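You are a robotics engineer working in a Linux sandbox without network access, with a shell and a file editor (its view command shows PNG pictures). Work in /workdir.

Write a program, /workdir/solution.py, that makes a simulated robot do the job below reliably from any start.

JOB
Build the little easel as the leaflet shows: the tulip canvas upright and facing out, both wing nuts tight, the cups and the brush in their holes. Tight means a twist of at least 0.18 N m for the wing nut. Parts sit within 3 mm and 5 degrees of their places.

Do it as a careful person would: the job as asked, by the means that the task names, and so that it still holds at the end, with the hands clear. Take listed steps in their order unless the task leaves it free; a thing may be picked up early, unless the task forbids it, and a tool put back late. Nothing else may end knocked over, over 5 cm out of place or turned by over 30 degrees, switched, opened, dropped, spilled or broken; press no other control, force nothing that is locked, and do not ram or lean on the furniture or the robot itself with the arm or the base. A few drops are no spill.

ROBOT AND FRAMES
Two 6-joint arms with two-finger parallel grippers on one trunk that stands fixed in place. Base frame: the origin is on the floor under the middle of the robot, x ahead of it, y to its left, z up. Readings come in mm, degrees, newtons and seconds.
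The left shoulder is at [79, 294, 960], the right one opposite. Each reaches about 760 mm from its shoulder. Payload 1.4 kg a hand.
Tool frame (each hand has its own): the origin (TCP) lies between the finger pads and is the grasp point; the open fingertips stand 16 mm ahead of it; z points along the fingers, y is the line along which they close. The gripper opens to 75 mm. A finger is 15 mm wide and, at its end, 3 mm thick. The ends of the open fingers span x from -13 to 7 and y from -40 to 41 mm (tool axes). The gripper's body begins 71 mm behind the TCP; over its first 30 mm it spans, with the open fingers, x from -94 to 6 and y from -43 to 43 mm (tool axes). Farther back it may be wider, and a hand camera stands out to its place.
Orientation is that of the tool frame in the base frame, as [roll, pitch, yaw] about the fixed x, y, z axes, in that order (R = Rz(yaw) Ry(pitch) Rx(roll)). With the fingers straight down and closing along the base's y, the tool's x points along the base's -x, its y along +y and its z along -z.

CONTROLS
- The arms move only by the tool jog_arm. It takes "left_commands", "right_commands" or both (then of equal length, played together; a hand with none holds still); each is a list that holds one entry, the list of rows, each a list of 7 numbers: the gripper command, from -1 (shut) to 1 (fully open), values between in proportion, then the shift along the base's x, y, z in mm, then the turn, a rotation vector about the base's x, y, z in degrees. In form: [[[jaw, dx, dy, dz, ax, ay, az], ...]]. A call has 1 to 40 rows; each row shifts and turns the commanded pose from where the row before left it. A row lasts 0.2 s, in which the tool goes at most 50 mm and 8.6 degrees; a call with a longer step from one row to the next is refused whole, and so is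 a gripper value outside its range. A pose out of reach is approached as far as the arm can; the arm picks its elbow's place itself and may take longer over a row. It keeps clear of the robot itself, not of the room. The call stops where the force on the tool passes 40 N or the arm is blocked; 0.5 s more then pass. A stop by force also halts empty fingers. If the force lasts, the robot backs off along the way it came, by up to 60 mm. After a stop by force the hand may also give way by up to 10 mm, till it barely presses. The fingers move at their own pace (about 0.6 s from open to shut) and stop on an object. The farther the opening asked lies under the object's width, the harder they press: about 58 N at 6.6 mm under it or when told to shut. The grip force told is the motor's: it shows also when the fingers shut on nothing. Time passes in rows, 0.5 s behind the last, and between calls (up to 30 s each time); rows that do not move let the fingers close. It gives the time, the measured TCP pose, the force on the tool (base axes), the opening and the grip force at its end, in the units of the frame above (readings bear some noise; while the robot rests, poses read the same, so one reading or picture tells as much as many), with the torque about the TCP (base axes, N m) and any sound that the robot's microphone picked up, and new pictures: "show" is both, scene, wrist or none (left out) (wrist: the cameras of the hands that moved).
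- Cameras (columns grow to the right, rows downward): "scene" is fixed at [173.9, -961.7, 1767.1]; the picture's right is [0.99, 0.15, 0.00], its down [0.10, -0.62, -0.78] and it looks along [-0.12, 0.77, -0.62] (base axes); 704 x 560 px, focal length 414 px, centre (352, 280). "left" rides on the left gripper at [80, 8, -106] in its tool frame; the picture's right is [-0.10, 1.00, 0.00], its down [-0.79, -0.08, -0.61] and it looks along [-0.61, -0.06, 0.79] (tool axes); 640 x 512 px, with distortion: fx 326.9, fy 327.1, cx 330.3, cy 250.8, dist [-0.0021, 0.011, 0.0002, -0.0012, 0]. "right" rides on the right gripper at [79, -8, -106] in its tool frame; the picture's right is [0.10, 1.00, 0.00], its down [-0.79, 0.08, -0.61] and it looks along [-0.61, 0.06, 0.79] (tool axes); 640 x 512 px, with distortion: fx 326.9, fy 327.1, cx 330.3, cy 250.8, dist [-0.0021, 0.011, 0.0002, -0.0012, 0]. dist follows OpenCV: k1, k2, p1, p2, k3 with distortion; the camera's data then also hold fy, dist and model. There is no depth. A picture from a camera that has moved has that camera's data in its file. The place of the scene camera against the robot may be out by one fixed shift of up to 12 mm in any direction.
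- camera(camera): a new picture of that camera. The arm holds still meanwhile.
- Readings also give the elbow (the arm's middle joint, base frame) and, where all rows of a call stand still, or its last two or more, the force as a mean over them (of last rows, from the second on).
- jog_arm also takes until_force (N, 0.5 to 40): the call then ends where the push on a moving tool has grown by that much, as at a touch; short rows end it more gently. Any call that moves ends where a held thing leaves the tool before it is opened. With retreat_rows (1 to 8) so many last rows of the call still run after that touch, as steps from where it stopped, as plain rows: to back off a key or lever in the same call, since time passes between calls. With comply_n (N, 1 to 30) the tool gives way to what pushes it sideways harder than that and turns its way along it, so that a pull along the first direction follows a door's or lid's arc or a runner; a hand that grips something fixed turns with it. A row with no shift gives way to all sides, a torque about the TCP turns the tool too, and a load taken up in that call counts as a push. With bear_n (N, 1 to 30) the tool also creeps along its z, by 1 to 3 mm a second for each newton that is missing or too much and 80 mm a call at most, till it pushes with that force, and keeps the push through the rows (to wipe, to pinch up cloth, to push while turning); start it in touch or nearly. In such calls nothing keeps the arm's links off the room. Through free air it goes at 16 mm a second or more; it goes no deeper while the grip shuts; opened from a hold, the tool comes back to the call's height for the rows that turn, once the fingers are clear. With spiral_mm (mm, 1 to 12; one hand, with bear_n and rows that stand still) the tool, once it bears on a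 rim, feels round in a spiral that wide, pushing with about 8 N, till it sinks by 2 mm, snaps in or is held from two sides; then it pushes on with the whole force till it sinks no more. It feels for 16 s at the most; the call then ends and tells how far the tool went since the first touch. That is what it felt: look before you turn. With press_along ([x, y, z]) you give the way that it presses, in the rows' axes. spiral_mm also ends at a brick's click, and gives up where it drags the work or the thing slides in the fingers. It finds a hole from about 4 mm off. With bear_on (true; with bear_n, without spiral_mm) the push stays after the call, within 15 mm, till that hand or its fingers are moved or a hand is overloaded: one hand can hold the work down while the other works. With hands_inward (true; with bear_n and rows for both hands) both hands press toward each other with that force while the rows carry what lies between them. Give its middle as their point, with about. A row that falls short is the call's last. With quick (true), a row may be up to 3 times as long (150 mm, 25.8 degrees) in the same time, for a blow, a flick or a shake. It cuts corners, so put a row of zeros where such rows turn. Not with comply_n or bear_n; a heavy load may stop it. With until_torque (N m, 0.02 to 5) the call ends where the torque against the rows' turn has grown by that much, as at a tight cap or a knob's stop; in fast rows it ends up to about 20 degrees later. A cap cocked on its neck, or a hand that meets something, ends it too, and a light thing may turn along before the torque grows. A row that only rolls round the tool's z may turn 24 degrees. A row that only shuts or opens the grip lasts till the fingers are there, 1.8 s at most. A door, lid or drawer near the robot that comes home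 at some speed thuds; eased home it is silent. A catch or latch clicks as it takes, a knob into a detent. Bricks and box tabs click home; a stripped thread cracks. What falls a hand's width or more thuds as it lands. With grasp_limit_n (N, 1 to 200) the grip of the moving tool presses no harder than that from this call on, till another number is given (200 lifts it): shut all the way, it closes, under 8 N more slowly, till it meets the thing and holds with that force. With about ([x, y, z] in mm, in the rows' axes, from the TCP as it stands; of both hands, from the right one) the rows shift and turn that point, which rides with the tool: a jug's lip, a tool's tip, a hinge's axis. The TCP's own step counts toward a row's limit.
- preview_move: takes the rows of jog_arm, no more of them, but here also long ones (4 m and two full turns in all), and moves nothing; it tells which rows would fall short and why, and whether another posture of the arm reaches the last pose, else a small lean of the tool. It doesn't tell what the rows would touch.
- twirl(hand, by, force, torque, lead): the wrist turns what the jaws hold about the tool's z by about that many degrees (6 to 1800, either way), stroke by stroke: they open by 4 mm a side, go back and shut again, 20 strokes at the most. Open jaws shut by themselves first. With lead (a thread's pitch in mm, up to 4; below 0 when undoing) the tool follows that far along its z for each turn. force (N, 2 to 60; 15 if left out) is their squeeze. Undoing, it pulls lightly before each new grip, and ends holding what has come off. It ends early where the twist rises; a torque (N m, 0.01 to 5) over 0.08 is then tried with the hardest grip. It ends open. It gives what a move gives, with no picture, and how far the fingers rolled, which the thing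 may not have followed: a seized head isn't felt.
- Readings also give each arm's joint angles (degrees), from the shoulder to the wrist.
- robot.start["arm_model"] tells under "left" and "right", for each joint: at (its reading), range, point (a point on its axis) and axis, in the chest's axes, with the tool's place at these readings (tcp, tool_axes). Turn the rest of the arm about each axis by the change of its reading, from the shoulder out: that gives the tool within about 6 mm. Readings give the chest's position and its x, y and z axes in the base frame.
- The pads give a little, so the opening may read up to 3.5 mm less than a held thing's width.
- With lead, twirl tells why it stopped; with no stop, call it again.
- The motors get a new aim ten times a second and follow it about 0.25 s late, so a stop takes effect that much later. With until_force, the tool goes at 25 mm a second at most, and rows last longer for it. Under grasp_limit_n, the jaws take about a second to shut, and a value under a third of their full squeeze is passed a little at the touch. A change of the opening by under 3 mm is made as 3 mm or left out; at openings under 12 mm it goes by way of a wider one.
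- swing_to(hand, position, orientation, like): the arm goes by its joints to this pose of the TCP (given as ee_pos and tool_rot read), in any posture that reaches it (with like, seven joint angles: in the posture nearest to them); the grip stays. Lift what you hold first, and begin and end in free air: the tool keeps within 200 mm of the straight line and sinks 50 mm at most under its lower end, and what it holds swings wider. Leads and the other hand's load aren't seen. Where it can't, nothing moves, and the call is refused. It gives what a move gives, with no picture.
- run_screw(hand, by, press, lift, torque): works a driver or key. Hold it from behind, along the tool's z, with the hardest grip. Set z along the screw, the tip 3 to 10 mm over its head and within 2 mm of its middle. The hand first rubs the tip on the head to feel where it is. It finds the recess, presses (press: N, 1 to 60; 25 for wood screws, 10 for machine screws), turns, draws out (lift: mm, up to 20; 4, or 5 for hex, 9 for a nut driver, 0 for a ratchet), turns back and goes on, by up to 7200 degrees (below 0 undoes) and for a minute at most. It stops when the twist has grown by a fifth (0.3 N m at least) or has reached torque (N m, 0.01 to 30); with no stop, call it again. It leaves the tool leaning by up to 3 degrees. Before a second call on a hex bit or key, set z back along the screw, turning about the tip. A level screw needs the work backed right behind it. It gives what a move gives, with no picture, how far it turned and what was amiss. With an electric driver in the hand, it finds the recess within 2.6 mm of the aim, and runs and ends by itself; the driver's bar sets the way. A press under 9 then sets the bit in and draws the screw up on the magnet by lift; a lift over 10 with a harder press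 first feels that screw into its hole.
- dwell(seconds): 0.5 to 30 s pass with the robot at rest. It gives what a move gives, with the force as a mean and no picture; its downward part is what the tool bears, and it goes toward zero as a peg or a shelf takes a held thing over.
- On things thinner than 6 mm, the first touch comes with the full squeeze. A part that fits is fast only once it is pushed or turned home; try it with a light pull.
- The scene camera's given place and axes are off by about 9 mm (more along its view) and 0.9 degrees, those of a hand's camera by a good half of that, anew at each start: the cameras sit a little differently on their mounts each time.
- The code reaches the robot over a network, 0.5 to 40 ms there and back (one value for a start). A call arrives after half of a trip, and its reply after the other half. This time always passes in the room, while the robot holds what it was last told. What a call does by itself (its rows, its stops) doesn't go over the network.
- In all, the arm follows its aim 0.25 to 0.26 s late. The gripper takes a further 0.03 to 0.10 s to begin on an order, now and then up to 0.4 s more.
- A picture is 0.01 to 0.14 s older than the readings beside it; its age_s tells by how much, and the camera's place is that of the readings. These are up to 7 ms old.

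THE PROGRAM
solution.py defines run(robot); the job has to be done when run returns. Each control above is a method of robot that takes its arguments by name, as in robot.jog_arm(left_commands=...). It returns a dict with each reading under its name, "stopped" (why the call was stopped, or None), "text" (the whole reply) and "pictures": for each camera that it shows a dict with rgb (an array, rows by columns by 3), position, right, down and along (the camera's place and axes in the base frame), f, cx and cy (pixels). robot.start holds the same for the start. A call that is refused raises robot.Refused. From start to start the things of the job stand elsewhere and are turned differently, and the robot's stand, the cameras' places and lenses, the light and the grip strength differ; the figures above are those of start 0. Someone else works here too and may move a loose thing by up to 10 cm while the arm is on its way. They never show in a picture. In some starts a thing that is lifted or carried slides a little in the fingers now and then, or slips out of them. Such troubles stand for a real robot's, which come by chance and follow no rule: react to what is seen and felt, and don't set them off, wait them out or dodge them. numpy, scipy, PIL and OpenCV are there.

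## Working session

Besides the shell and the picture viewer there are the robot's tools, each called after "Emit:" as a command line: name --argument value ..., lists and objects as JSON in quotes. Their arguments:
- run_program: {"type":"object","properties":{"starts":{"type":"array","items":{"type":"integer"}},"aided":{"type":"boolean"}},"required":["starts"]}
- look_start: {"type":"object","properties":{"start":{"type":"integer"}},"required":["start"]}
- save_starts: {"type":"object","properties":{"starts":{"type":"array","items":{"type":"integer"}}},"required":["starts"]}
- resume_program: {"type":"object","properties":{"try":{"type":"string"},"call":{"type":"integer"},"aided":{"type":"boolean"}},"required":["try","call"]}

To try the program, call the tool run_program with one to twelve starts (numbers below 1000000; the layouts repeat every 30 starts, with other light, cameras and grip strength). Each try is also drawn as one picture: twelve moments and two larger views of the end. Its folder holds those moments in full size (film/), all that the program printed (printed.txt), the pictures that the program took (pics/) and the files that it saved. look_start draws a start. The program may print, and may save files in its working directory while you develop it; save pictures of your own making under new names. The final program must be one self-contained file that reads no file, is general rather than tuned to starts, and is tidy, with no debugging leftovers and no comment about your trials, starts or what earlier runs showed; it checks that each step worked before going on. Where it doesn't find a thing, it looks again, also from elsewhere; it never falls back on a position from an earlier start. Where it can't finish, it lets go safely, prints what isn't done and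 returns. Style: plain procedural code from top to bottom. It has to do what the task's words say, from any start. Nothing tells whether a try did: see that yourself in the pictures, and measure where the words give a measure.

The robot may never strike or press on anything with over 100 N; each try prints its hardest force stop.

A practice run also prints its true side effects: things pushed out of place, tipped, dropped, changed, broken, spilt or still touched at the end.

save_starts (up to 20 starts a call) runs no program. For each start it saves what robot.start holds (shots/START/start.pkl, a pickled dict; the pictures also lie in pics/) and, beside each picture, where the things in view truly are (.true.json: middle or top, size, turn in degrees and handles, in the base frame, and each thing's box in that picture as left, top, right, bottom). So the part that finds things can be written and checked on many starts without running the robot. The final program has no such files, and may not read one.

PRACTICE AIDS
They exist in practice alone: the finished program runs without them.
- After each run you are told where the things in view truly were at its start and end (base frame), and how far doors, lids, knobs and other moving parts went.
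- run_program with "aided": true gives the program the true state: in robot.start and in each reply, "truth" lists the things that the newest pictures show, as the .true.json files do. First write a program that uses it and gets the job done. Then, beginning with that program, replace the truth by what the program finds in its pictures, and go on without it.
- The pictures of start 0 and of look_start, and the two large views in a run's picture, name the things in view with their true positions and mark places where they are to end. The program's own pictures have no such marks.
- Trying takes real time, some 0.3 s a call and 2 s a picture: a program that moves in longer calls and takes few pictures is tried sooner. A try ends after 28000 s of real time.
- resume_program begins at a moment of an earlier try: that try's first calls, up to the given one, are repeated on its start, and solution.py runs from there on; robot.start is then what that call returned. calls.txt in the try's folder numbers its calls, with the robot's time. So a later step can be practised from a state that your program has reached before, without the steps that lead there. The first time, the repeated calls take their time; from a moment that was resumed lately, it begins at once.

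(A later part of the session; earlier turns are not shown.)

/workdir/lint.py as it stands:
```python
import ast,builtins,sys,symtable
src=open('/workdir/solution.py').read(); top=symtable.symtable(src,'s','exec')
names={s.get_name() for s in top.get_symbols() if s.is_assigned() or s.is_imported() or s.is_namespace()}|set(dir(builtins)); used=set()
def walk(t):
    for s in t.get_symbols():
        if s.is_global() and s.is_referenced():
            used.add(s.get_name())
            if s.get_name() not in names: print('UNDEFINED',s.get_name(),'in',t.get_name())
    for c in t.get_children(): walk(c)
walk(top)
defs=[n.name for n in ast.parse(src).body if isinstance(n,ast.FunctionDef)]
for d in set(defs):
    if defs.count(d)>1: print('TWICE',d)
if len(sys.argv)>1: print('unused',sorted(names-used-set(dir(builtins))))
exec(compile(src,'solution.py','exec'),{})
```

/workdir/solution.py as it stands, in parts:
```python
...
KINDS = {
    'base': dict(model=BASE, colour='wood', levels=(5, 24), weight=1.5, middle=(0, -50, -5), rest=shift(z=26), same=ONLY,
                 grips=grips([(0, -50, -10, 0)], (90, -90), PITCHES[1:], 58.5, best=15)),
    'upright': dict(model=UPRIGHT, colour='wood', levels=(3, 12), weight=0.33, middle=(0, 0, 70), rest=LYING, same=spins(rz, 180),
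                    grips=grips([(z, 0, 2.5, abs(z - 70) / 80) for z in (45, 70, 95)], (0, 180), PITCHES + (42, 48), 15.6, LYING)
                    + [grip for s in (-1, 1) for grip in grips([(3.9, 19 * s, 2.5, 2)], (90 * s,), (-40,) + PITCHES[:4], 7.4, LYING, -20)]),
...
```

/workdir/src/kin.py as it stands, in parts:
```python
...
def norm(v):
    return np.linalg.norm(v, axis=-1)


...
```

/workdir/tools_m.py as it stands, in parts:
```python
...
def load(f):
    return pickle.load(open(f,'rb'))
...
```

```bash
cd /workdir; export OMP_NUM_THREADS=1; python strip.py; python lint.py; wc solution.py; awk '{ if (length($0)>150) print NR": "length($0) }' solution.py | head; python -c "
import importlib.util,sys
s=importlib.util.spec_from_file_location('s','solution.py'); m=importlib.util.module_from_spec(s); s.loader.exec_module(m); print('ok',m.KINDS['washer']['excess'],m.KINDS['base']['excess'])"; diff tmp/solution_057.py solution.py; cp -r src src_bak14; cp solution.py tmp/solution_059.py
```

```text
never read in press_home {'hands'}
2822 lines, longest 150
  2821  19022 142662 solution.py
ok 0 5
545a546
> # An opening that is over a grip's width by more than the excess shows that the fingers have shut on something else.
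547c548
<     'base': dict(model=BASE, colour='wood', levels=(5, 24), weight=1.5, middle=(0, -50, -5), rest=shift(z=26), same=ONLY,
---
>     'base': dict(model=BASE, colour='wood', levels=(5, 24), weight=1.5, middle=(0, -50, -5), rest=shift(z=26), same=ONLY, excess=5,
563c564
<     'washer': dict(model=WASHER, askew=(), colour='steel', levels=(1,), weight=0.04, force=20, middle=(0, 0, 1), rest=shift(),
---
>     'washer': dict(model=WASHER, askew=(), colour='steel', levels=(1,), weight=0.04, force=20, middle=(0, 0, 1), rest=shift(), excess=0,
1463c1464,1465
<         glide(hand, shift(z=-grip['dip']) @ T, 1.5)
---
>         leans = thing['pose'][2, 2] < 0.9
>         glide(hand, shift(z=1.5 if leans else -grip['dip']) @ T, 1.5)
1465c1467
<     if not grip['width'] - 4.5 < opening(hand) < (wide(thing['kind'], askew) - 4 if askew else grip['width'] + 2 + 3 * (name == 'base')):
---
>     if not grip['width'] - 4.5 < opening(hand) < (wide(thing['kind'], askew) - 4 if askew else grip['width'] + kind.get('excess', 2)):
1793,1799c1795,1804
<     """Lowers the washer till the fingertips are just over the crossbar. True if it is seen to be on the stud."""
<     held = S['held']
<     S['goal'][held['hand']] = way_in(step, goal, height_of(step, goal))
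<     glide(held['hand'], way_in(step, goal, 4), 2)
<     seen = line_up(step, hands)
<     off = off_by(held['hand'], way_in(step, goal, 0), held['pose'][:3, 3])
<     return seen and norm(off[:2]) < 8 and off[2] < 9.5
---
>     """Lowers the washer till the fingertips are just over the crossbar. True if it is seen to be so far down the stud that it can't tip off."""
>     hand = S['held']['hand']
>     for press in range(3):
>         S['goal'][hand] = way_in(step, goal, height_of(step, goal))
>         glide(hand, way_in(step, goal, 4), 2, push=-press * UP, point=PAD[:3, 3])
>         seen = line_up(step, hands)
>         off = off_by(hand, way_in(step, goal, 0), S['held']['pose'][:3, 3])
>         if not seen or off[2] < 7:
>             break
>     return seen and norm(off[:2]) < 8 and off[2] < 8.3
2049c2054
<     for across, span, width in ((94, 30, 26), (0, 60, 9)):
---
>     for across, span, width in ((94, 30, 26), (0, 60, 9), (94, 15, 26), (0, 30, 9)):
2296a2302,2307
> def at_stud(step):
>     """The poses in which the step's washer may lean against its stud, or lie on or beside it."""
>     poses = np.concatenate([spins(rz, 20) @ shift(4, 0, 9) @ ry(60) @ shift(z=-1), shift(np.array([-22, -14, 0, 14, 22]))])
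>     return list(S['things']['base']['pose'] @ step['goal'] @ poses) if step['kind'] == 'washer' else []
> 
> 
2303a2315
>             views += [look_at(hand, name, 170) for hand in SIDE if lost['kind'] == 'washer' and corners[:, 2].min() > TABLE + 150]
2307a2320
>         hints += at_stud(STEPS[S['done']]) if lost['kind'] == 'washer' else []
2377c2390
<     """Learns the arms' errors and finds all that is on the table."""
---
>     """Learns the arms' errors and finds all that is on the table: first what shows clearly, since one wooden bar is much like another."""
2397c2410
<         locate(views, name)
---
>         locate(views, name, least=0.85 if name == 'leaflet' else 0.95)
2567a2581,2582
>         else:
>             S['doubts'].add(move['name'])
2641c2656
<     """Makes the next move for this step."""
---
>     """Makes the next move for this step; a part that has been left on top of the easel goes first."""
2644c2659
<     move = any_move(names, step)
---
>     move = any_move([name for name in names if S['things'][name]['pose'][2, 3] > TABLE + 150] or names, step)
2785a2801
>             print('Sorting out at the', STEPS[done]['kind'] + ':', trouble)
```

Emit:
run_program --starts '[390,391,392,393,396,399,401,403,405,406]' --aided false

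```text
start 390: the program ran to its end; ended at 2012 s after 1029 calls; force stops 0; side effects: none; picture: runs/059_start390/film.png
truly, at the start (base frame, mm): easel base middle [482.0, 7.0, 753.0], turned -89.0 degrees; canvas ledge middle [475.0, -245.0, 753.0], turned -88.0 degrees; tulip canvas middle [575.0, 260.0, 790.0], turned -90.0 degrees; canvas clamp middle [490.0, 239.0, 746.0], turned 73.0 degrees; easel crossbar middle [344.0, -123.0, 746.0], turned -68.0 degrees; red paintbrush middle [565.0, -180.0, 809.0], turned -90.0 degrees; easel upright middle [405.0, 288.0, 748.0], turned 90.0 degrees; ledge peg middle [503.0, 370.0, 747.0], turned 92.0 degrees; washer middle [565.0, -235.0, 757.0], turned -90.0 degrees; dipper cup middle [622.0, 44.0, 761.0], turned -170.0 degrees; easel upright middle [333.0, 310.0, 748.0], turned 87.0 degrees; ledge peg middle [616.0, -47.0, 747.0], turned 160.0 degrees; washer middle [565.0, -280.0, 757.0], turned -90.0 degrees; dipper cup middle [301.0, -260.0, 761.0], turned 176.0 degrees; wing nut middle [303.0, 11.0, 748.0], turned 142.0 degrees; wing nut middle [633.0, -249.0, 748.0], turned -74.0 degrees
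truly, at the end (base frame, mm): easel base middle [430.0, 20.0, 753.0], turned -84.0 degrees; canvas ledge middle [454.0, 23.0, 807.0], turned -84.0 degrees; tulip canvas middle [445.0, 22.0, 853.0], turned -84.0 degrees; canvas clamp middle [450.0, 22.0, 904.0], turned -84.0 degrees; easel crossbar middle [465.0, 24.0, 932.0], turned -83.0 degrees; red paintbrush middle [393.0, -86.0, 811.0], turned -67.0 degrees; easel upright middle [459.0, 79.0, 849.0], turned 94.0 degrees; ledge peg middle [461.0, -31.0, 788.0], turned -86.0 degrees; washer middle [470.0, -31.0, 939.0], turned -9.0 degrees; dipper cup middle [385.0, -30.0, 767.0], turned -105.0 degrees; easel upright middle [470.0, -31.0, 848.0], turned 94.0 degrees; ledge peg middle [450.0, 78.0, 788.0], turned -87.0 degrees; dipper cup middle [375.0, 60.0, 767.0], turned 108.0 degrees; wing nut middle [470.0, -31.0, 948.0], turned -178.0 degrees
The easel is built.

start 391: the program ran to its end; ended at 2471 s after 1053 calls; force stops 0; side effects: none; picture: runs/059_start391/film.png
truly, at the start (base frame, mm): easel base middle [446.0, -69.0, 753.0], turned 96.0 degrees; canvas ledge middle [621.0, -210.0, 753.0], turned -91.0 degrees; tulip canvas middle [575.0, 160.0, 790.0], turned -90.0 degrees; canvas clamp middle [490.0, 205.0, 746.0], turned -83.0 degrees; easel crossbar middle [376.0, -322.0, 746.0], turned -61.0 degrees; red paintbrush middle [565.0, -280.0, 809.0], turned -90.0 degrees; easel upright middle [407.0, 208.0, 748.0], turned 89.0 degrees; ledge peg middle [266.0, 76.0, 747.0], turned -21.0 degrees; washer middle [565.0, -335.0, 757.0], turned -90.0 degrees; dipper cup middle [286.0, -122.0, 761.0], turned 134.0 degrees; easel upright middle [325.0, 215.0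, 748.0], turned 93.0 degrees; ledge peg middle [574.0, 21.0, 747.0], turned -171.0 degrees; washer middle [565.0, -380.0, 757.0], turned -90.0 degrees; dipper cup middle [515.0, -495.0, 761.0], turned 116.0 degrees; wing nut middle [312.0, 18.0, 748.0], turned -118.0 degrees; wing nut middle [288.0, -273.0, 748.0], turned -94.0 degrees
truly, at the end (base frame, mm): easel base middle [416.0, -23.0, 753.0], turned -95.0 degrees; canvas ledge middle [440.0, -26.0, 808.0], turned -95.0 degrees; tulip canvas middle [432.0, -24.0, 853.0], turned -95.0 degrees; canvas clamp middle [436.0, -25.0, 904.0], turned -95.0 degrees; easel crossbar middle [451.0, -26.0, 932.0], turned 86.0 degrees; red paintbrush middle [565.0, -280.0, 809.0], turned -90.0 degrees; dipper cup middle [515.0, 468.0, 761.0], turned -137.0 degrees; dipper cup middle [515.0, -495.0, 761.0], turned 116.0 degrees; wing nut middle [291.0, -74.0, 746.0], turned 89.0 degrees
Sorting out at the nut: the nut 2 did not stay in its place
Sorting out at the nut: the nut 2 is not where it was
Sorting out at the nut: the nut 2 is not where it was
Sorting out at the nut: the nut 2 is not where it was
Sorting out at the nut: the nut 2 is not where it was
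Sorting out at the nut: the nut 2 is out of reach
Sorting out at the nut: the right hand was held up
Sorting out at the nut: the left hand was held up
Sorting out at the nut: the nut 2 is not where it was
Sorting out at the nut: the nut 2 is not where it was
Stopped because the nut 2 is not where it was - still to be fitted: nut, cup, cup, brush

start 392: the program ran to its end; ended at 2062 s after 1065 calls; force stops 0; side effects: none; picture: runs/059_start392/film.png
truly, at the start (base frame, mm): easel base middle [481.0, 126.0, 753.0], turned -96.0 degrees; canvas ledge middle [424.0, -215.0, 753.0], turned 100.0 degrees; tulip canvas middle [525.0, 360.0, 790.0], turned -90.0 degrees; canvas clamp middle [466.0, 399.0, 746.0], turned -97.0 degrees; easel crossbar middle [299.0, -39.0, 746.0], turned 96.0 degrees; red paintbrush middle [515.0, -80.0, 809.0], turned -90.0 degrees; easel upright middle [350.0, 413.0, 748.0], turned 92.0 degrees; ledge peg middle [321.0, 227.0, 747.0], turned -172.0 degrees; washer middle [515.0, -135.0, 757.0], turned -90.0 degrees; dipper cup middle [302.0, -261.0, 761.0], turned 36.0 degrees; easel upright middle [247.0, 428.0, 748.0], turned 97.0 degrees; ledge peg middle [352.0, -31.0, 747.0], turned -35.0 degrees; washer middle [515.0, -180.0, 757.0], turned -90.0 degrees; wing nut middle [325.0, -195.0, 748.0], turned 15.0 degrees; wing nut middle [603.0, -105.0, 748.0], turned -168.0 degrees; leaflet middle [707.0, 182.0, 873.0], turned -91.0 degrees
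truly, at the end (base frame, mm): easel base middle [404.0, 74.0, 753.0], turned -89.0 degrees; canvas ledge middle [428.0, 74.0, 807.0], turned -89.0 degrees; tulip canvas middle [419.0, 73.0, 853.0], turned -89.0 degrees; canvas clamp middle [424.0, 74.0, 904.0], turned -89.0 degrees; easel crossbar middle [439.0, 74.0, 932.0], turned 92.0 degrees; red paintbrush middle [357.0, -29.0, 811.0], turned -89.0 degrees; easel upright middle [438.0, 129.0, 848.0], turned 90.0 degrees; ledge peg middle [430.0, 19.0, 788.0], turned -91.0 degrees; dipper cup middle [354.0, 118.0, 767.0], turned -9.0 degrees; easel upright middle [440.0, 19.0, 849.0], turned 89.0 degrees; ledge peg middle [429.0, 129.0, 788.0], turned -90.0 degrees; dipper cup middle [355.0, 29.0, 767.0], turned -175.0 degrees
Sorting out at the clamp: the left hand was held up
The easel is built.

start 393: the program ran to its end; ended at 2110 s after 1076 calls; force stops 0; side effects: none; picture: runs/059_start393/film.png
truly, at the start (base frame, mm): easel base middle [443.0, -30.0, 753.0], turned -92.0 degrees; canvas ledge middle [437.0, -279.0, 753.0], turned 79.0 degrees; tulip canvas middle [525.0, 210.0, 790.0], turned -90.0 degrees; canvas clamp middle [593.0, 126.0, 746.0], turned 76.0 degrees; easel crossbar middle [580.0, -169.0, 746.0], turned -71.0 degrees; red paintbrush middle [515.0, -230.0, 809.0], turned -90.0 degrees; easel upright middle [347.0, 257.0, 748.0], turned 94.0 degrees; ledge peg middle [445.0, 149.0, 747.0], turned -40.0 degrees; washer middle [515.0, -285.0, 757.0], turned -90.0 degrees; dipper cup middle [279.0, -216.0, 761.0], turned 87.0 degrees; easel upright middle [249.0, 245.0, 748.0], turned 89.0 degrees; ledge peg middle [596.0, -57.0, 747.0],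 turned -142.0 degrees; washer middle [515.0, -330.0, 757.0], turned -90.0 degrees; dipper cup middle [350.0, -314.0, 761.0], turned 113.0 degrees; wing nut middle [275.0, -273.0, 748.0], turned 11.0 degrees; wing nut middle [323.0, 77.0, 748.0], turned -180.0 degrees
truly, at the end (base frame, mm): easel base middle [414.0, -31.0, 753.0], turned -95.0 degrees; canvas ledge middle [438.0, -34.0, 808.0], turned -95.0 degrees; tulip canvas middle [429.0, -32.0, 853.0], turned -95.0 degrees; canvas clamp middle [434.0, -33.0, 904.0], turned -95.0 degrees; easel crossbar middle [449.0, -35.0, 932.0], turned -94.0 degrees; red paintbrush middle [357.0, -129.0, 811.0], turned -96.0 degrees; easel upright middle [444.0, -89.0, 849.0], turned 83.0 degrees; dipper cup middle [369.0, 18.0, 767.0], turned 158.0 degrees; ledge peg middle [435.0, -88.0, 788.0], turned -96.0 degrees; dipper cup middle [361.0, -71.0, 767.0], turned 46.0 degrees
Sorting out at the upright: the left arm was stopped on its way
Sorting out at the cup: the cup 2 has slid in the fingers
Sorting out at the cup: the right hand was held up
The easel is built.

start 396: the program ran to its end; ended at 2261 s after 1160 calls; force stops 0; side effects: none; picture: runs/059_start396/film.png
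truly, at the start (base frame, mm): easel base middle [534.0, -3.0, 753.0], turned 93.0 degrees; canvas ledge middle [439.0, -254.0, 753.0], turned -86.0 degrees; tulip canvas middle [525.0, 260.0, 790.0], turned -90.0 degrees; canvas clamp middle [455.0, 313.0, 746.0], turned -92.0 degrees; easel crossbar middle [318.0, -361.0, 746.0], turned 129.0 degrees; red paintbrush middle [515.0, -180.0, 809.0], turned -90.0 degrees; easel upright middle [372.0, 305.0, 748.0], turned 96.0 degrees; ledge peg middle [356.0, 15.0, 747.0], turned 179.0 degrees; washer middle [512.0, -237.0, 757.0], turned -91.0 degrees; dipper cup middle [380.0, -104.0, 761.0], turned -5.0 degrees; easel upright middle [287.0, 279.0, 748.0], turned 88.0 degrees; ledge peg middle [244.0, -47.0, 747.0], turned -172.0 degrees; washer middle [515.0, -280.0, 757.0], turned -90.0 degrees; dipper cup middle [324.0, -163.0, 761.0], turned -52.0 degrees; wing nut middle [353.0, 164.0, 748.0], turned 147.0 degrees; wing nut middle [401.0, 12.0, 748.0], turned -73.0 degrees
truly, at the end (base frame, mm): easel base middle [402.0, 66.0, 753.0], turned -92.0 degrees; canvas ledge middle [426.0, 66.0, 808.0], turned -91.0 degrees; tulip canvas middle [417.0, 66.0, 853.0], turned -91.0 degrees; canvas clamp middle [422.0, 66.0, 904.0], turned -92.0 degrees; easel crossbar middle [437.0, 66.0, 932.0], turned -91.0 degrees; red paintbrush middle [351.0, -35.0, 811.0], turned -91.0 degrees; easel upright middle [435.0, 10.0, 848.0], turned 86.0 degrees; washer middle [435.0, 10.0, 939.0], turned -12.0 degrees; dipper cup middle [353.0, 113.0, 767.0], turned 8.0 degrees; easel upright middle [438.0, 121.0, 848.0], turned 87.0 degrees; ledge peg middle [426.0, 11.0, 788.0], turned -93.0 degrees; dipper cup middle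 [351.0, 23.0, 767.0], turned -153.0 degrees; wing nut middle [435.0, 10.0, 948.0], turned 149.0 degrees
Sorting out at the peg: there is no room to press the peg 1 home
Sorting out at the washer: the washer 2 has slid in the fingers
The easel is built.

start 399: the program ran to its end; ended at 2112 s after 1076 calls; force stops 0; side effects: none; picture: runs/059_start399/film.png
truly, at the start (base frame, mm): easel base middle [504.0, -12.0, 753.0], turned -90.0 degrees; canvas ledge middle [500.0, -322.0, 753.0], turned 89.0 degrees; tulip canvas middle [575.0, 260.0, 790.0], turned -90.0 degrees; canvas clamp middle [489.0, 226.0, 746.0], turned -83.0 degrees; easel crossbar middle [672.0, -325.0, 746.0], turned -40.0 degrees; red paintbrush middle [565.0, -180.0, 809.0], turned -90.0 degrees; easel upright middle [408.0, 249.0, 748.0], turned 87.0 degrees; ledge peg middle [382.0, -2.0, 747.0], turned 156.0 degrees; washer middle [573.0, -236.0, 757.0], turned -92.0 degrees; dipper cup middle [359.0, -327.0, 761.0], turned 1.0 degrees; easel upright middle [282.0, 252.0, 748.0], turned 87.0 degrees; ledge peg middle [337.0, 90.0, 747.0], turned 174.0 degrees; washer middle [565.0, -281.0, 757.0], turned -95.0 degrees; dipper cup middle [287.0, -105.0, 761.0], turned -135.0 degrees; wing nut middle [314.0, -161.0, 748.0], turned 109.0 degrees; wing nut middle [625.0, 11.0, 748.0], turned -120.0 degrees
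truly, at the end (base frame, mm): easel base middle [412.0, -17.0, 753.0], turned -98.0 degrees; canvas ledge middle [436.0, -21.0, 807.0], turned -98.0 degrees; tulip canvas middle [427.0, -22.0, 853.0], turned -98.0 degrees; canvas clamp middle [432.0, -20.0, 904.0], turned -98.0 degrees; easel crossbar middle [447.0, -22.0, 932.0], turned 83.0 degrees; red paintbrush middle [350.0, -112.0, 811.0], turned -68.0 degrees; easel upright middle [454.0, 32.0, 849.0], turned 81.0 degrees; ledge peg middle [445.0, 33.0, 788.0], turned -99.0 degrees; washer middle [439.0, -77.0, 939.0], turned -2.0 degrees; dipper cup middle [356.0, -56.0, 767.0], turned -82.0 degrees; easel upright middle [439.0, -76.0, 849.0], turned 80.0 degrees; ledge peg middle [430.0, -75.0, 788.0], turned -99.0 degrees; dipper cup middle [370.0, 35.0, 767.0], turned -17.0 degrees; wing nut middle [439.0, -76.0, 948.0], turned 168.0 degrees
Sorting out at the washer: the washer 2 did not stay in its place
Sorting out at the nut: the nut 2 has slid in the fingers
The easel is built.

start 401: the program ran to its end; ended at 2045 s after 1017 calls; force stops 0; side effects: none; picture: runs/059_start401/film.png
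truly, at the start (base frame, mm): easel base middle [390.0, 70.0, 753.0], turned -90.0 degrees; canvas ledge middle [377.0, -185.0, 753.0], turned -94.0 degrees; tulip canvas middle [475.0, 310.0, 790.0], turned -90.0 degrees; canvas clamp middle [386.0, 338.0, 746.0], turned -97.0 degrees; easel crossbar middle [529.0, 9.0, 746.0], turned -112.0 degrees; red paintbrush middle [465.0, -130.0, 809.0], turned -90.0 degrees; easel upright middle [294.0, 318.0, 748.0], turned 88.0 degrees; dipper cup middle [272.0, -202.0, 761.0], turned 39.0 degrees; easel upright middle [200.0, 340.0, 748.0], turned 96.0 degrees; ledge peg middle [236.0, -38.0, 747.0], turned 107.0 degrees; washer middle [465.0, -230.0, 757.0], turned -90.0 degrees; dipper cup middle [205.0, -281.0, 761.0], turned -68.0 degrees; wing nut middle [273.0, 43.0, 748.0], turned -148.0 degrees; wing nut middle [538.0, 120.0, 748.0], turned 76.0 degrees; leaflet middle [701.0, 48.0, 873.0], turned -92.0 degrees
truly, at the end (base frame, mm): easel base middle [385.0, 76.0, 753.0], turned -91.0 degrees; canvas ledge middle [410.0, 75.0, 807.0], turned -90.0 degrees; tulip canvas middle [400.0, 75.0, 853.0], turned -90.0 degrees; canvas clamp middle [405.0, 75.0, 904.0], turned -90.0 degrees; easel crossbar middle [421.0, 75.0, 932.0], turned -90.0 degrees; red paintbrush middle [337.0, -27.0, 811.0], turned -29.0 degrees; easel upright middle [420.0, 20.0, 849.0], turned 87.0 degrees; ledge peg middle [411.0, 21.0, 788.0], turned -92.0 degrees; dipper cup middle [336.0, 121.0, 767.0], turned -22.0 degrees; easel upright middle [421.0, 130.0, 849.0], turned 89.0 degrees; ledge peg middle [412.0, 130.0, 788.0], turned -92.0 degrees; dipper cup middle [336.0, 31.0, 767.0], turned 67.0 degrees; wing nut middle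 [421.0, 130.0, 948.0], turned -19.0 degrees; wing nut middle [420.0, 21.0, 948.0], turned 130.0 degrees
The easel is built.

start 403: the program ran to its end; ended at 2157 s after 1152 calls; force stops 0; side effects: none; picture: runs/059_start403/film.png
truly, at the start (base frame, mm): easel base middle [466.0, 40.0, 753.0], turned -90.0 degrees; canvas ledge middle [427.0, -325.0, 753.0], turned 127.0 degrees; tulip canvas middle [575.0, 260.0, 790.0], turned -90.0 degrees; canvas clamp middle [492.0, 360.0, 746.0], turned 101.0 degrees; easel crossbar middle [349.0, -130.0, 746.0], turned 12.0 degrees; red paintbrush middle [565.0, -180.0, 809.0], turned -90.0 degrees; easel upright middle [399.0, 320.0, 748.0], turned 91.0 degrees; ledge peg middle [338.0, 88.0, 747.0], turned -90.0 degrees; washer middle [555.0, -237.0, 757.0], turned -92.0 degrees; dipper cup middle [638.0, -128.0, 761.0], turned -177.0 degrees; easel upright middle [311.0, 236.0, 748.0], turned 92.0 degrees; ledge peg middle [630.0, -1.0, 747.0], turned -17.0 degrees; washer middle [565.0, -280.0, 757.0], turned -90.0 degrees; dipper cup middle [278.0, -281.0, 761.0], turned -32.0 degrees; wing nut middle [630.0, 77.0, 748.0], turned 89.0 degrees; wing nut middle [345.0, 0.0, 748.0], turned 53.0 degrees
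truly, at the end (base frame, mm): easel base middle [453.0, -55.0, 753.0], turned -94.0 degrees; canvas ledge middle [477.0, -57.0, 807.0], turned -94.0 degrees; tulip canvas middle [468.0, -58.0, 853.0], turned -94.0 degrees; canvas clamp middle [473.0, -57.0, 904.0], turned -94.0 degrees; easel crossbar middle [488.0, -57.0, 932.0], turned 87.0 degrees; red paintbrush middle [397.0, -154.0, 811.0], turned -94.0 degrees; easel upright middle [492.0, -3.0, 848.0], turned 84.0 degrees; ledge peg middle [474.0, -112.0, 788.0], turned -96.0 degrees; washer middle [484.0, -113.0, 939.0], turned -19.0 degrees; dipper cup middle [399.0, -95.0, 767.0], turned 163.0 degrees; easel upright middle [483.0, -113.0, 848.0], turned 83.0 degrees; ledge peg middle [483.0, -2.0, 788.0], turned -96.0 degrees; dipper cup middle [407.0, -7.0, 767.0], turned -111.0 degrees; wing nut middle [483.0, -113.0, 948.0], turned -10.0 degrees
Sorting out at the peg: the peg 1 would not go home
The easel is built.

start 405: the program ran to its end; ended at 1928 s after 1007 calls; force stops 0; side effects: none; picture: runs/059_start405/film.png
truly, at the start (base frame, mm): easel base middle [440.0, 120.0, 753.0], turned -90.0 degrees; canvas ledge middle [438.0, -138.0, 753.0], turned -96.0 degrees; tulip canvas middle [525.0, 360.0, 790.0], turned -90.0 degrees; canvas clamp middle [437.0, 377.0, 746.0], turned 87.0 degrees; easel crossbar middle [278.0, -228.0, 746.0], turned -152.0 degrees; red paintbrush middle [515.0, -80.0, 809.0], turned -90.0 degrees; easel upright middle [354.0, 381.0, 748.0], turned 94.0 degrees; ledge peg middle [288.0, 31.0, 747.0], turned 47.0 degrees; washer middle [515.0, -135.0, 757.0], turned -90.0 degrees; dipper cup middle [271.0, -116.0, 761.0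], turned -108.0 degrees; easel upright middle [252.0, 355.0, 748.0], turned 73.0 degrees; ledge peg middle [569.0, 63.0, 747.0], turned 107.0 degrees; washer middle [515.0, -180.0, 757.0], turned -90.0 degrees; dipper cup middle [601.0, -222.0, 761.0], turned 170.0 degrees; wing nut middle [267.0, 120.0, 748.0], turned 157.0 degrees; wing nut middle [368.0, -312.0, 748.0], turned 39.0 degrees
truly, at the end (base frame, mm): easel base middle [395.0, 89.0, 753.0], turned -84.0 degrees; canvas ledge middle [419.0, 91.0, 808.0], turned -84.0 degrees; tulip canvas middle [410.0, 92.0, 853.0], turned -84.0 degrees; canvas clamp middle [415.0, 91.0, 904.0], turned -84.0 degrees; easel crossbar middle [429.0, 92.0, 932.0], turned -83.0 degrees; red paintbrush middle [357.0, -18.0, 811.0], turned -39.0 degrees; easel upright middle [435.0, 37.0, 848.0], turned 93.0 degrees; ledge peg middle [415.0, 146.0, 788.0], turned -87.0 degrees; dipper cup middle [350.0, 39.0, 767.0], turned -178.0 degrees; easel upright middle [424.0, 147.0, 848.0], turned 94.0 degrees; ledge peg middle [426.0, 37.0, 788.0], turned -86.0 degrees; dipper cup middle [341.0, 128.0, 767.0], turned -155.0 degrees
The easel is built.

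start 406: the program ran to its end; ended at 2188 s after 1086 calls; force stops 0; side effects: none; picture: runs/059_start406/film.png
truly, at the start (base frame, mm): easel base middle [452.0, 66.0, 753.0], turned -176.0 degrees; canvas ledge middle [440.0, -204.0, 753.0], turned -89.0 degrees; tulip canvas middle [525.0, 310.0, 790.0], turned -90.0 degrees; canvas clamp middle [439.0, 402.0, 746.0], turned 95.0 degrees; easel crossbar middle [306.0, -304.0, 746.0], turned 77.0 degrees; red paintbrush middle [515.0, -130.0, 809.0], turned -90.0 degrees; easel upright middle [359.0, 389.0, 748.0], turned 94.0 degrees; ledge peg middle [480.0, 202.0, 747.0], turned 90.0 degrees; washer middle [515.0, -185.0, 757.0], turned -90.0 degrees; dipper cup middle [328.0, -142.0, 761.0], turned 149.0 degrees; easel upright middle [238.0, 334.0, 748.0], turned 86.0 degrees; ledge peg middle [224.0, 180.0, 747.0], turned -170.0 degrees; washer middle [515.0, -230.0, 757.0], turned -90.0 degrees; dipper cup middle [591.0, -67.0, 761.0], turned 18.0 degrees; wing nut middle [280.0, 119.0, 748.0], turned -165.0 degrees; wing nut middle [236.0, -47.0, 748.0], turned 10.0 degrees
truly, at the end (base frame, mm): easel base middle [396.0, 19.0, 753.0], turned -95.0 degrees; canvas ledge middle [421.0, 17.0, 807.0], turned -95.0 degrees; tulip canvas middle [413.0, 17.0, 853.0], turned -95.0 degrees; canvas clamp middle [416.0, 17.0, 904.0], turned -95.0 degrees; easel crossbar middle [431.0, 16.0, 932.0], turned 86.0 degrees; red paintbrush middle [340.0, -79.0, 811.0], turned -95.0 degrees; easel upright middle [427.0, -38.0, 848.0], turned 83.0 degrees; ledge peg middle [417.0, -37.0, 788.0], turned -96.0 degrees; dipper cup middle [350.0, 68.0, 767.0], turned -139.0 degrees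; easel upright middle [436.0, 71.0, 849.0], turned 83.0 degrees; ledge peg middle [427.0, 72.0, 788.0], turned -97.0 degrees; washer middle [435.0, 72.0, 939.0], turned 32.0 degrees; dipper cup middle [343.0, -22.0, 767.0], turned 28.0 degrees; wing nut middle [436.0, 71.0, 948.0], turned 142.0 degrees
Sorting out at the washer: the washer 2 has slid in the fingers
The easel is built.
```

```bash
cd /workdir; cmp solution.py tmp/solution_059.py && echo same; ls runs/059_start391 runs/059_start391/film; ls runs/059_start391/pics | wc -l; head -c 600 runs/059_start392/calls.txt; cat tmp/sheet.py tmp/z2.py tmp/camidx.py
```

```text
same
runs/059_start391:
calls.txt
film
film.png
pics
printed.txt
solution.py

runs/059_start391/film:
00_0s.png
01_40s.png
02_168s.png
03_249s.png
04_360s.png
05_559s.png
06_833s.png
07_1302s.png
08_1525s.png
09_1792s.png
10_2219s.png
11_2471s.png
498
1 2.4 s jog_arm
2 5.1 s jog_arm
3 6.9 s jog_arm
4 6.9 s camera
5 8.5 s jog_arm
6 8.5 s camera
7 10.1 s jog_arm
8 10.1 s camera
9 14.7 s jog_arm
10 14.7 s camera
11 19.1 s jog_arm
12 19.1 s camera
13 21.1 s jog_arm
14 21.1 s camera
15 25.3 s jog_arm
16 25.3 s camera
17 27.7 s jog_arm
18 27.7 s camera
19 30.9 s jog_arm
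20 30.9 s camera
21 33.1 s jog_arm
22 33.2 s camera
23 37.0 s jog_arm
24 38.7 s jog_arm
25 38.7 s camera
26 40.3 s jog_arm
27 40.3 s camera
28 41.9 s jog_arm
29 41.9 s camera
30 46.5 s jog_arm
31 46.5 s camera
32 50.9 s jog_arm
33 51.0 s camera
34 52.9 s jog_arm
35 53.0 s camera
3# contact sheet of a run's pictures: python tmp/sheet.py RUN first last [cols] [width]
import sys,glob,os,cv2,json,numpy as np
d='runs/'+sys.argv[1]; a,b=int(sys.argv[2]),int(sys.argv[3]); cols=int(sys.argv[4]) if len(sys.argv)>4 else 4; w=int(sys.argv[5]) if len(sys.argv)>5 else 400
fs=sorted((int(os.path.basename(f).split('_')[0]),f) for f in glob.glob(d+'/pics/*.png')); tiles=[]
for n,f in fs:
    if a<=n<=b:
        im=np.ascontiguousarray(cv2.resize(cv2.imread(f),(w,int(w*.8)),interpolation=cv2.INTER_AREA)[::-1,::-1]); p=json.load(open(f[:-3]+'json'))['position']
        cv2.putText(im,'%s %s'%(os.path.basename(f)[:-4],np.round(p).astype(int).tolist()),(3,14),0,0.45,(255,255,0),1); tiles.append(im)
print(len(tiles))
while len(tiles)%cols: tiles.append(tiles[0]*0)
cv2.imwrite('tmp/a.png',np.vstack([np.hstack(tiles[i:i+cols]) for i in range(0,len(tiles),cols)]))
import sys,glob,cv2,numpy as np
d='runs/'+sys.argv[1]; tiles=[]
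for a in sys.argv[2:]:
    n,x,y,r=map(int,a.split(','))
    f=glob.glob(d+'/pics/%03d_*.png'%n)[0]; im=np.ascontiguousarray(cv2.imread(f)[::-1,::-1]); im=cv2.copyMakeBorder(im,r,r,r,r,0)
    t=cv2.resize(im[y:y+2*r,x:x+2*r],(400,400),interpolation=cv2.INTER_CUBIC); t=(255*(t/255.)**0.7).astype(np.uint8); cv2.putText(t,str(n),(3,14),0,0.5,(255,255,0),1); tiles.append(t)
while len(tiles)%4: tiles.append(tiles[0]*0)
cv2.imwrite('tmp/a.png',np.vstack([np.hstack(tiles[i:i+4]) for i in range(0,len(tiles),4)]))
# maps calls to picture numbers for a run and lists calls round the swings: python tmp/camidx.py RUN
import sys,glob,os,json,numpy as np
d='runs/'+sys.argv[1]; calls=[l.split() for l in open(d+'/calls.txt')]
fs=[f for n,f in sorted((int(os.path.basename(f).split('_')[0]),f) for f in glob.glob(d+'/pics/*.png')) if n>0]
it=iter(fs); names=[]
for c in calls:
    if c[3]=='camera':
        f=next(it); names.append('%s%s'%(os.path.basename(f)[:-4],np.round(json.load(open(f[:-3]+'json'))['position']).astype(int).tolist()))
    else: names.append('SWING' if c[3]=='swing_to' else 'j')
last=-99
for i,n in enumerate(names):
    if n=='SWING' and i-last>12:
        last=i; print(i+1,' '.join('%s(%.1f)'%(names[k],float(calls[k][1])-float(calls[k-1][1])) for k in range(max(i-9,1),min(i+8,len(calls)))))
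```

View /workdir/runs/059_start391/film.png

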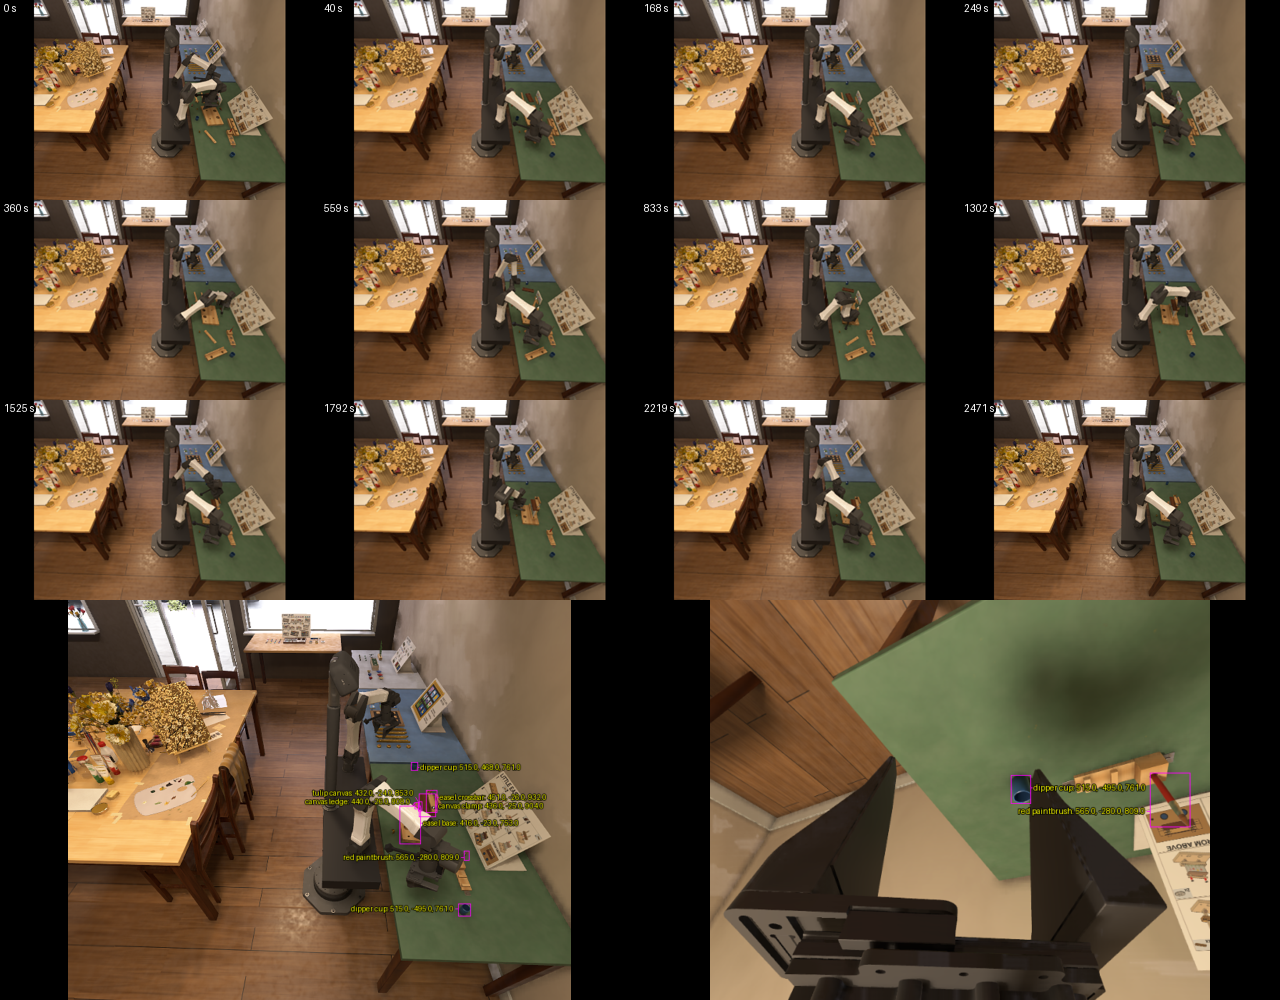

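```bash
cd /workdir; export OMP_NUM_THREADS=1; cat > tmp/endz.py <<'E'
# close-ups of both studs in the latest pictures that show them best: python tmp/endz.py NNN start:x:y:yaw ...
import sys,glob,os,json,cv2,numpy as np
rows=[]
for a in sys.argv[2:]:
    s,x,y,yaw=a.split(':'); x,y,yaw=float(x),float(y),np.radians(float(yaw)); d='runs/%s_start%s'%(sys.argv[1],s)
    fs=sorted((int(os.path.basename(f).split('_')[0]),f) for f in glob.glob(d+'/pics/*.png'))
    R=np.array([[np.cos(yaw),-np.sin(yaw)],[np.sin(yaw),np.cos(yaw)]]); tiles=[]
    for bx in (-55,55):
        p=np.array([*(R@[bx,35]+[x,y]),944]); c=[]
        for n,f in fs[-75:]:
            j=json.load(open(f[:-3]+'json')); v=p-j['position']; z=v@j['along']
            if z<60: continue
            fx=j.get('f',j.get('fx')); u=fx*(v@j['right'])/z+j['cx']; w=fx*(v@j['down'])/z+j['cy']
            if 30<u<610 and 30<w<330: c.append((np.linalg.norm(v),abs(v[2])/np.linalg.norm(v),n,f,u,w,z))
        c=[k for k in c if k[0]<330]
        pick=sorted(c,key=lambda k:-k[2])[:1]+sorted(c,key=lambda k:k[0]*(0.4+k[1]))[:2]
        for k in pick:
            r=int(42*327/k[6]); im=cv2.copyMakeBorder(cv2.imread(k[3]),r,r,r,r,0); t=im[int(k[5]):int(k[5])+2*r,int(k[4]):int(k[4])+2*r]
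            t=np.ascontiguousarray(cv2.resize(t,(210,210),interpolation=cv2.INTER_CUBIC)[::-1,::-1]); t=(255*(t/255.)**0.75).astype(np.uint8)
            cv2.putText(t,'%s %d: %d/%d'%(s,bx,k[2],fs[-1][0]),(3,14),0,0.45,(255,255,0),1); tiles.append(t)
        while len(tiles)%3 or not tiles or (bx>0 and len(tiles)<6): tiles.append(np.zeros((210,210,3),np.uint8))
    rows.append(np.hstack(tiles))
cv2.imwrite('tmp/a.png',np.vstack(rows))
E
python tmp/endz.py 059 390:430:20:-84 392:404:74:-89 393:414:-31:-95 396:402:66:-92 399:412:-17:-98; cp tmp/a.png tmp/b.png; python tmp/endz.py 059 401:385:76:-91 403:453:-55:-94 405:395:89:-84 406:396:19:-95
```

```text
(no output)
```

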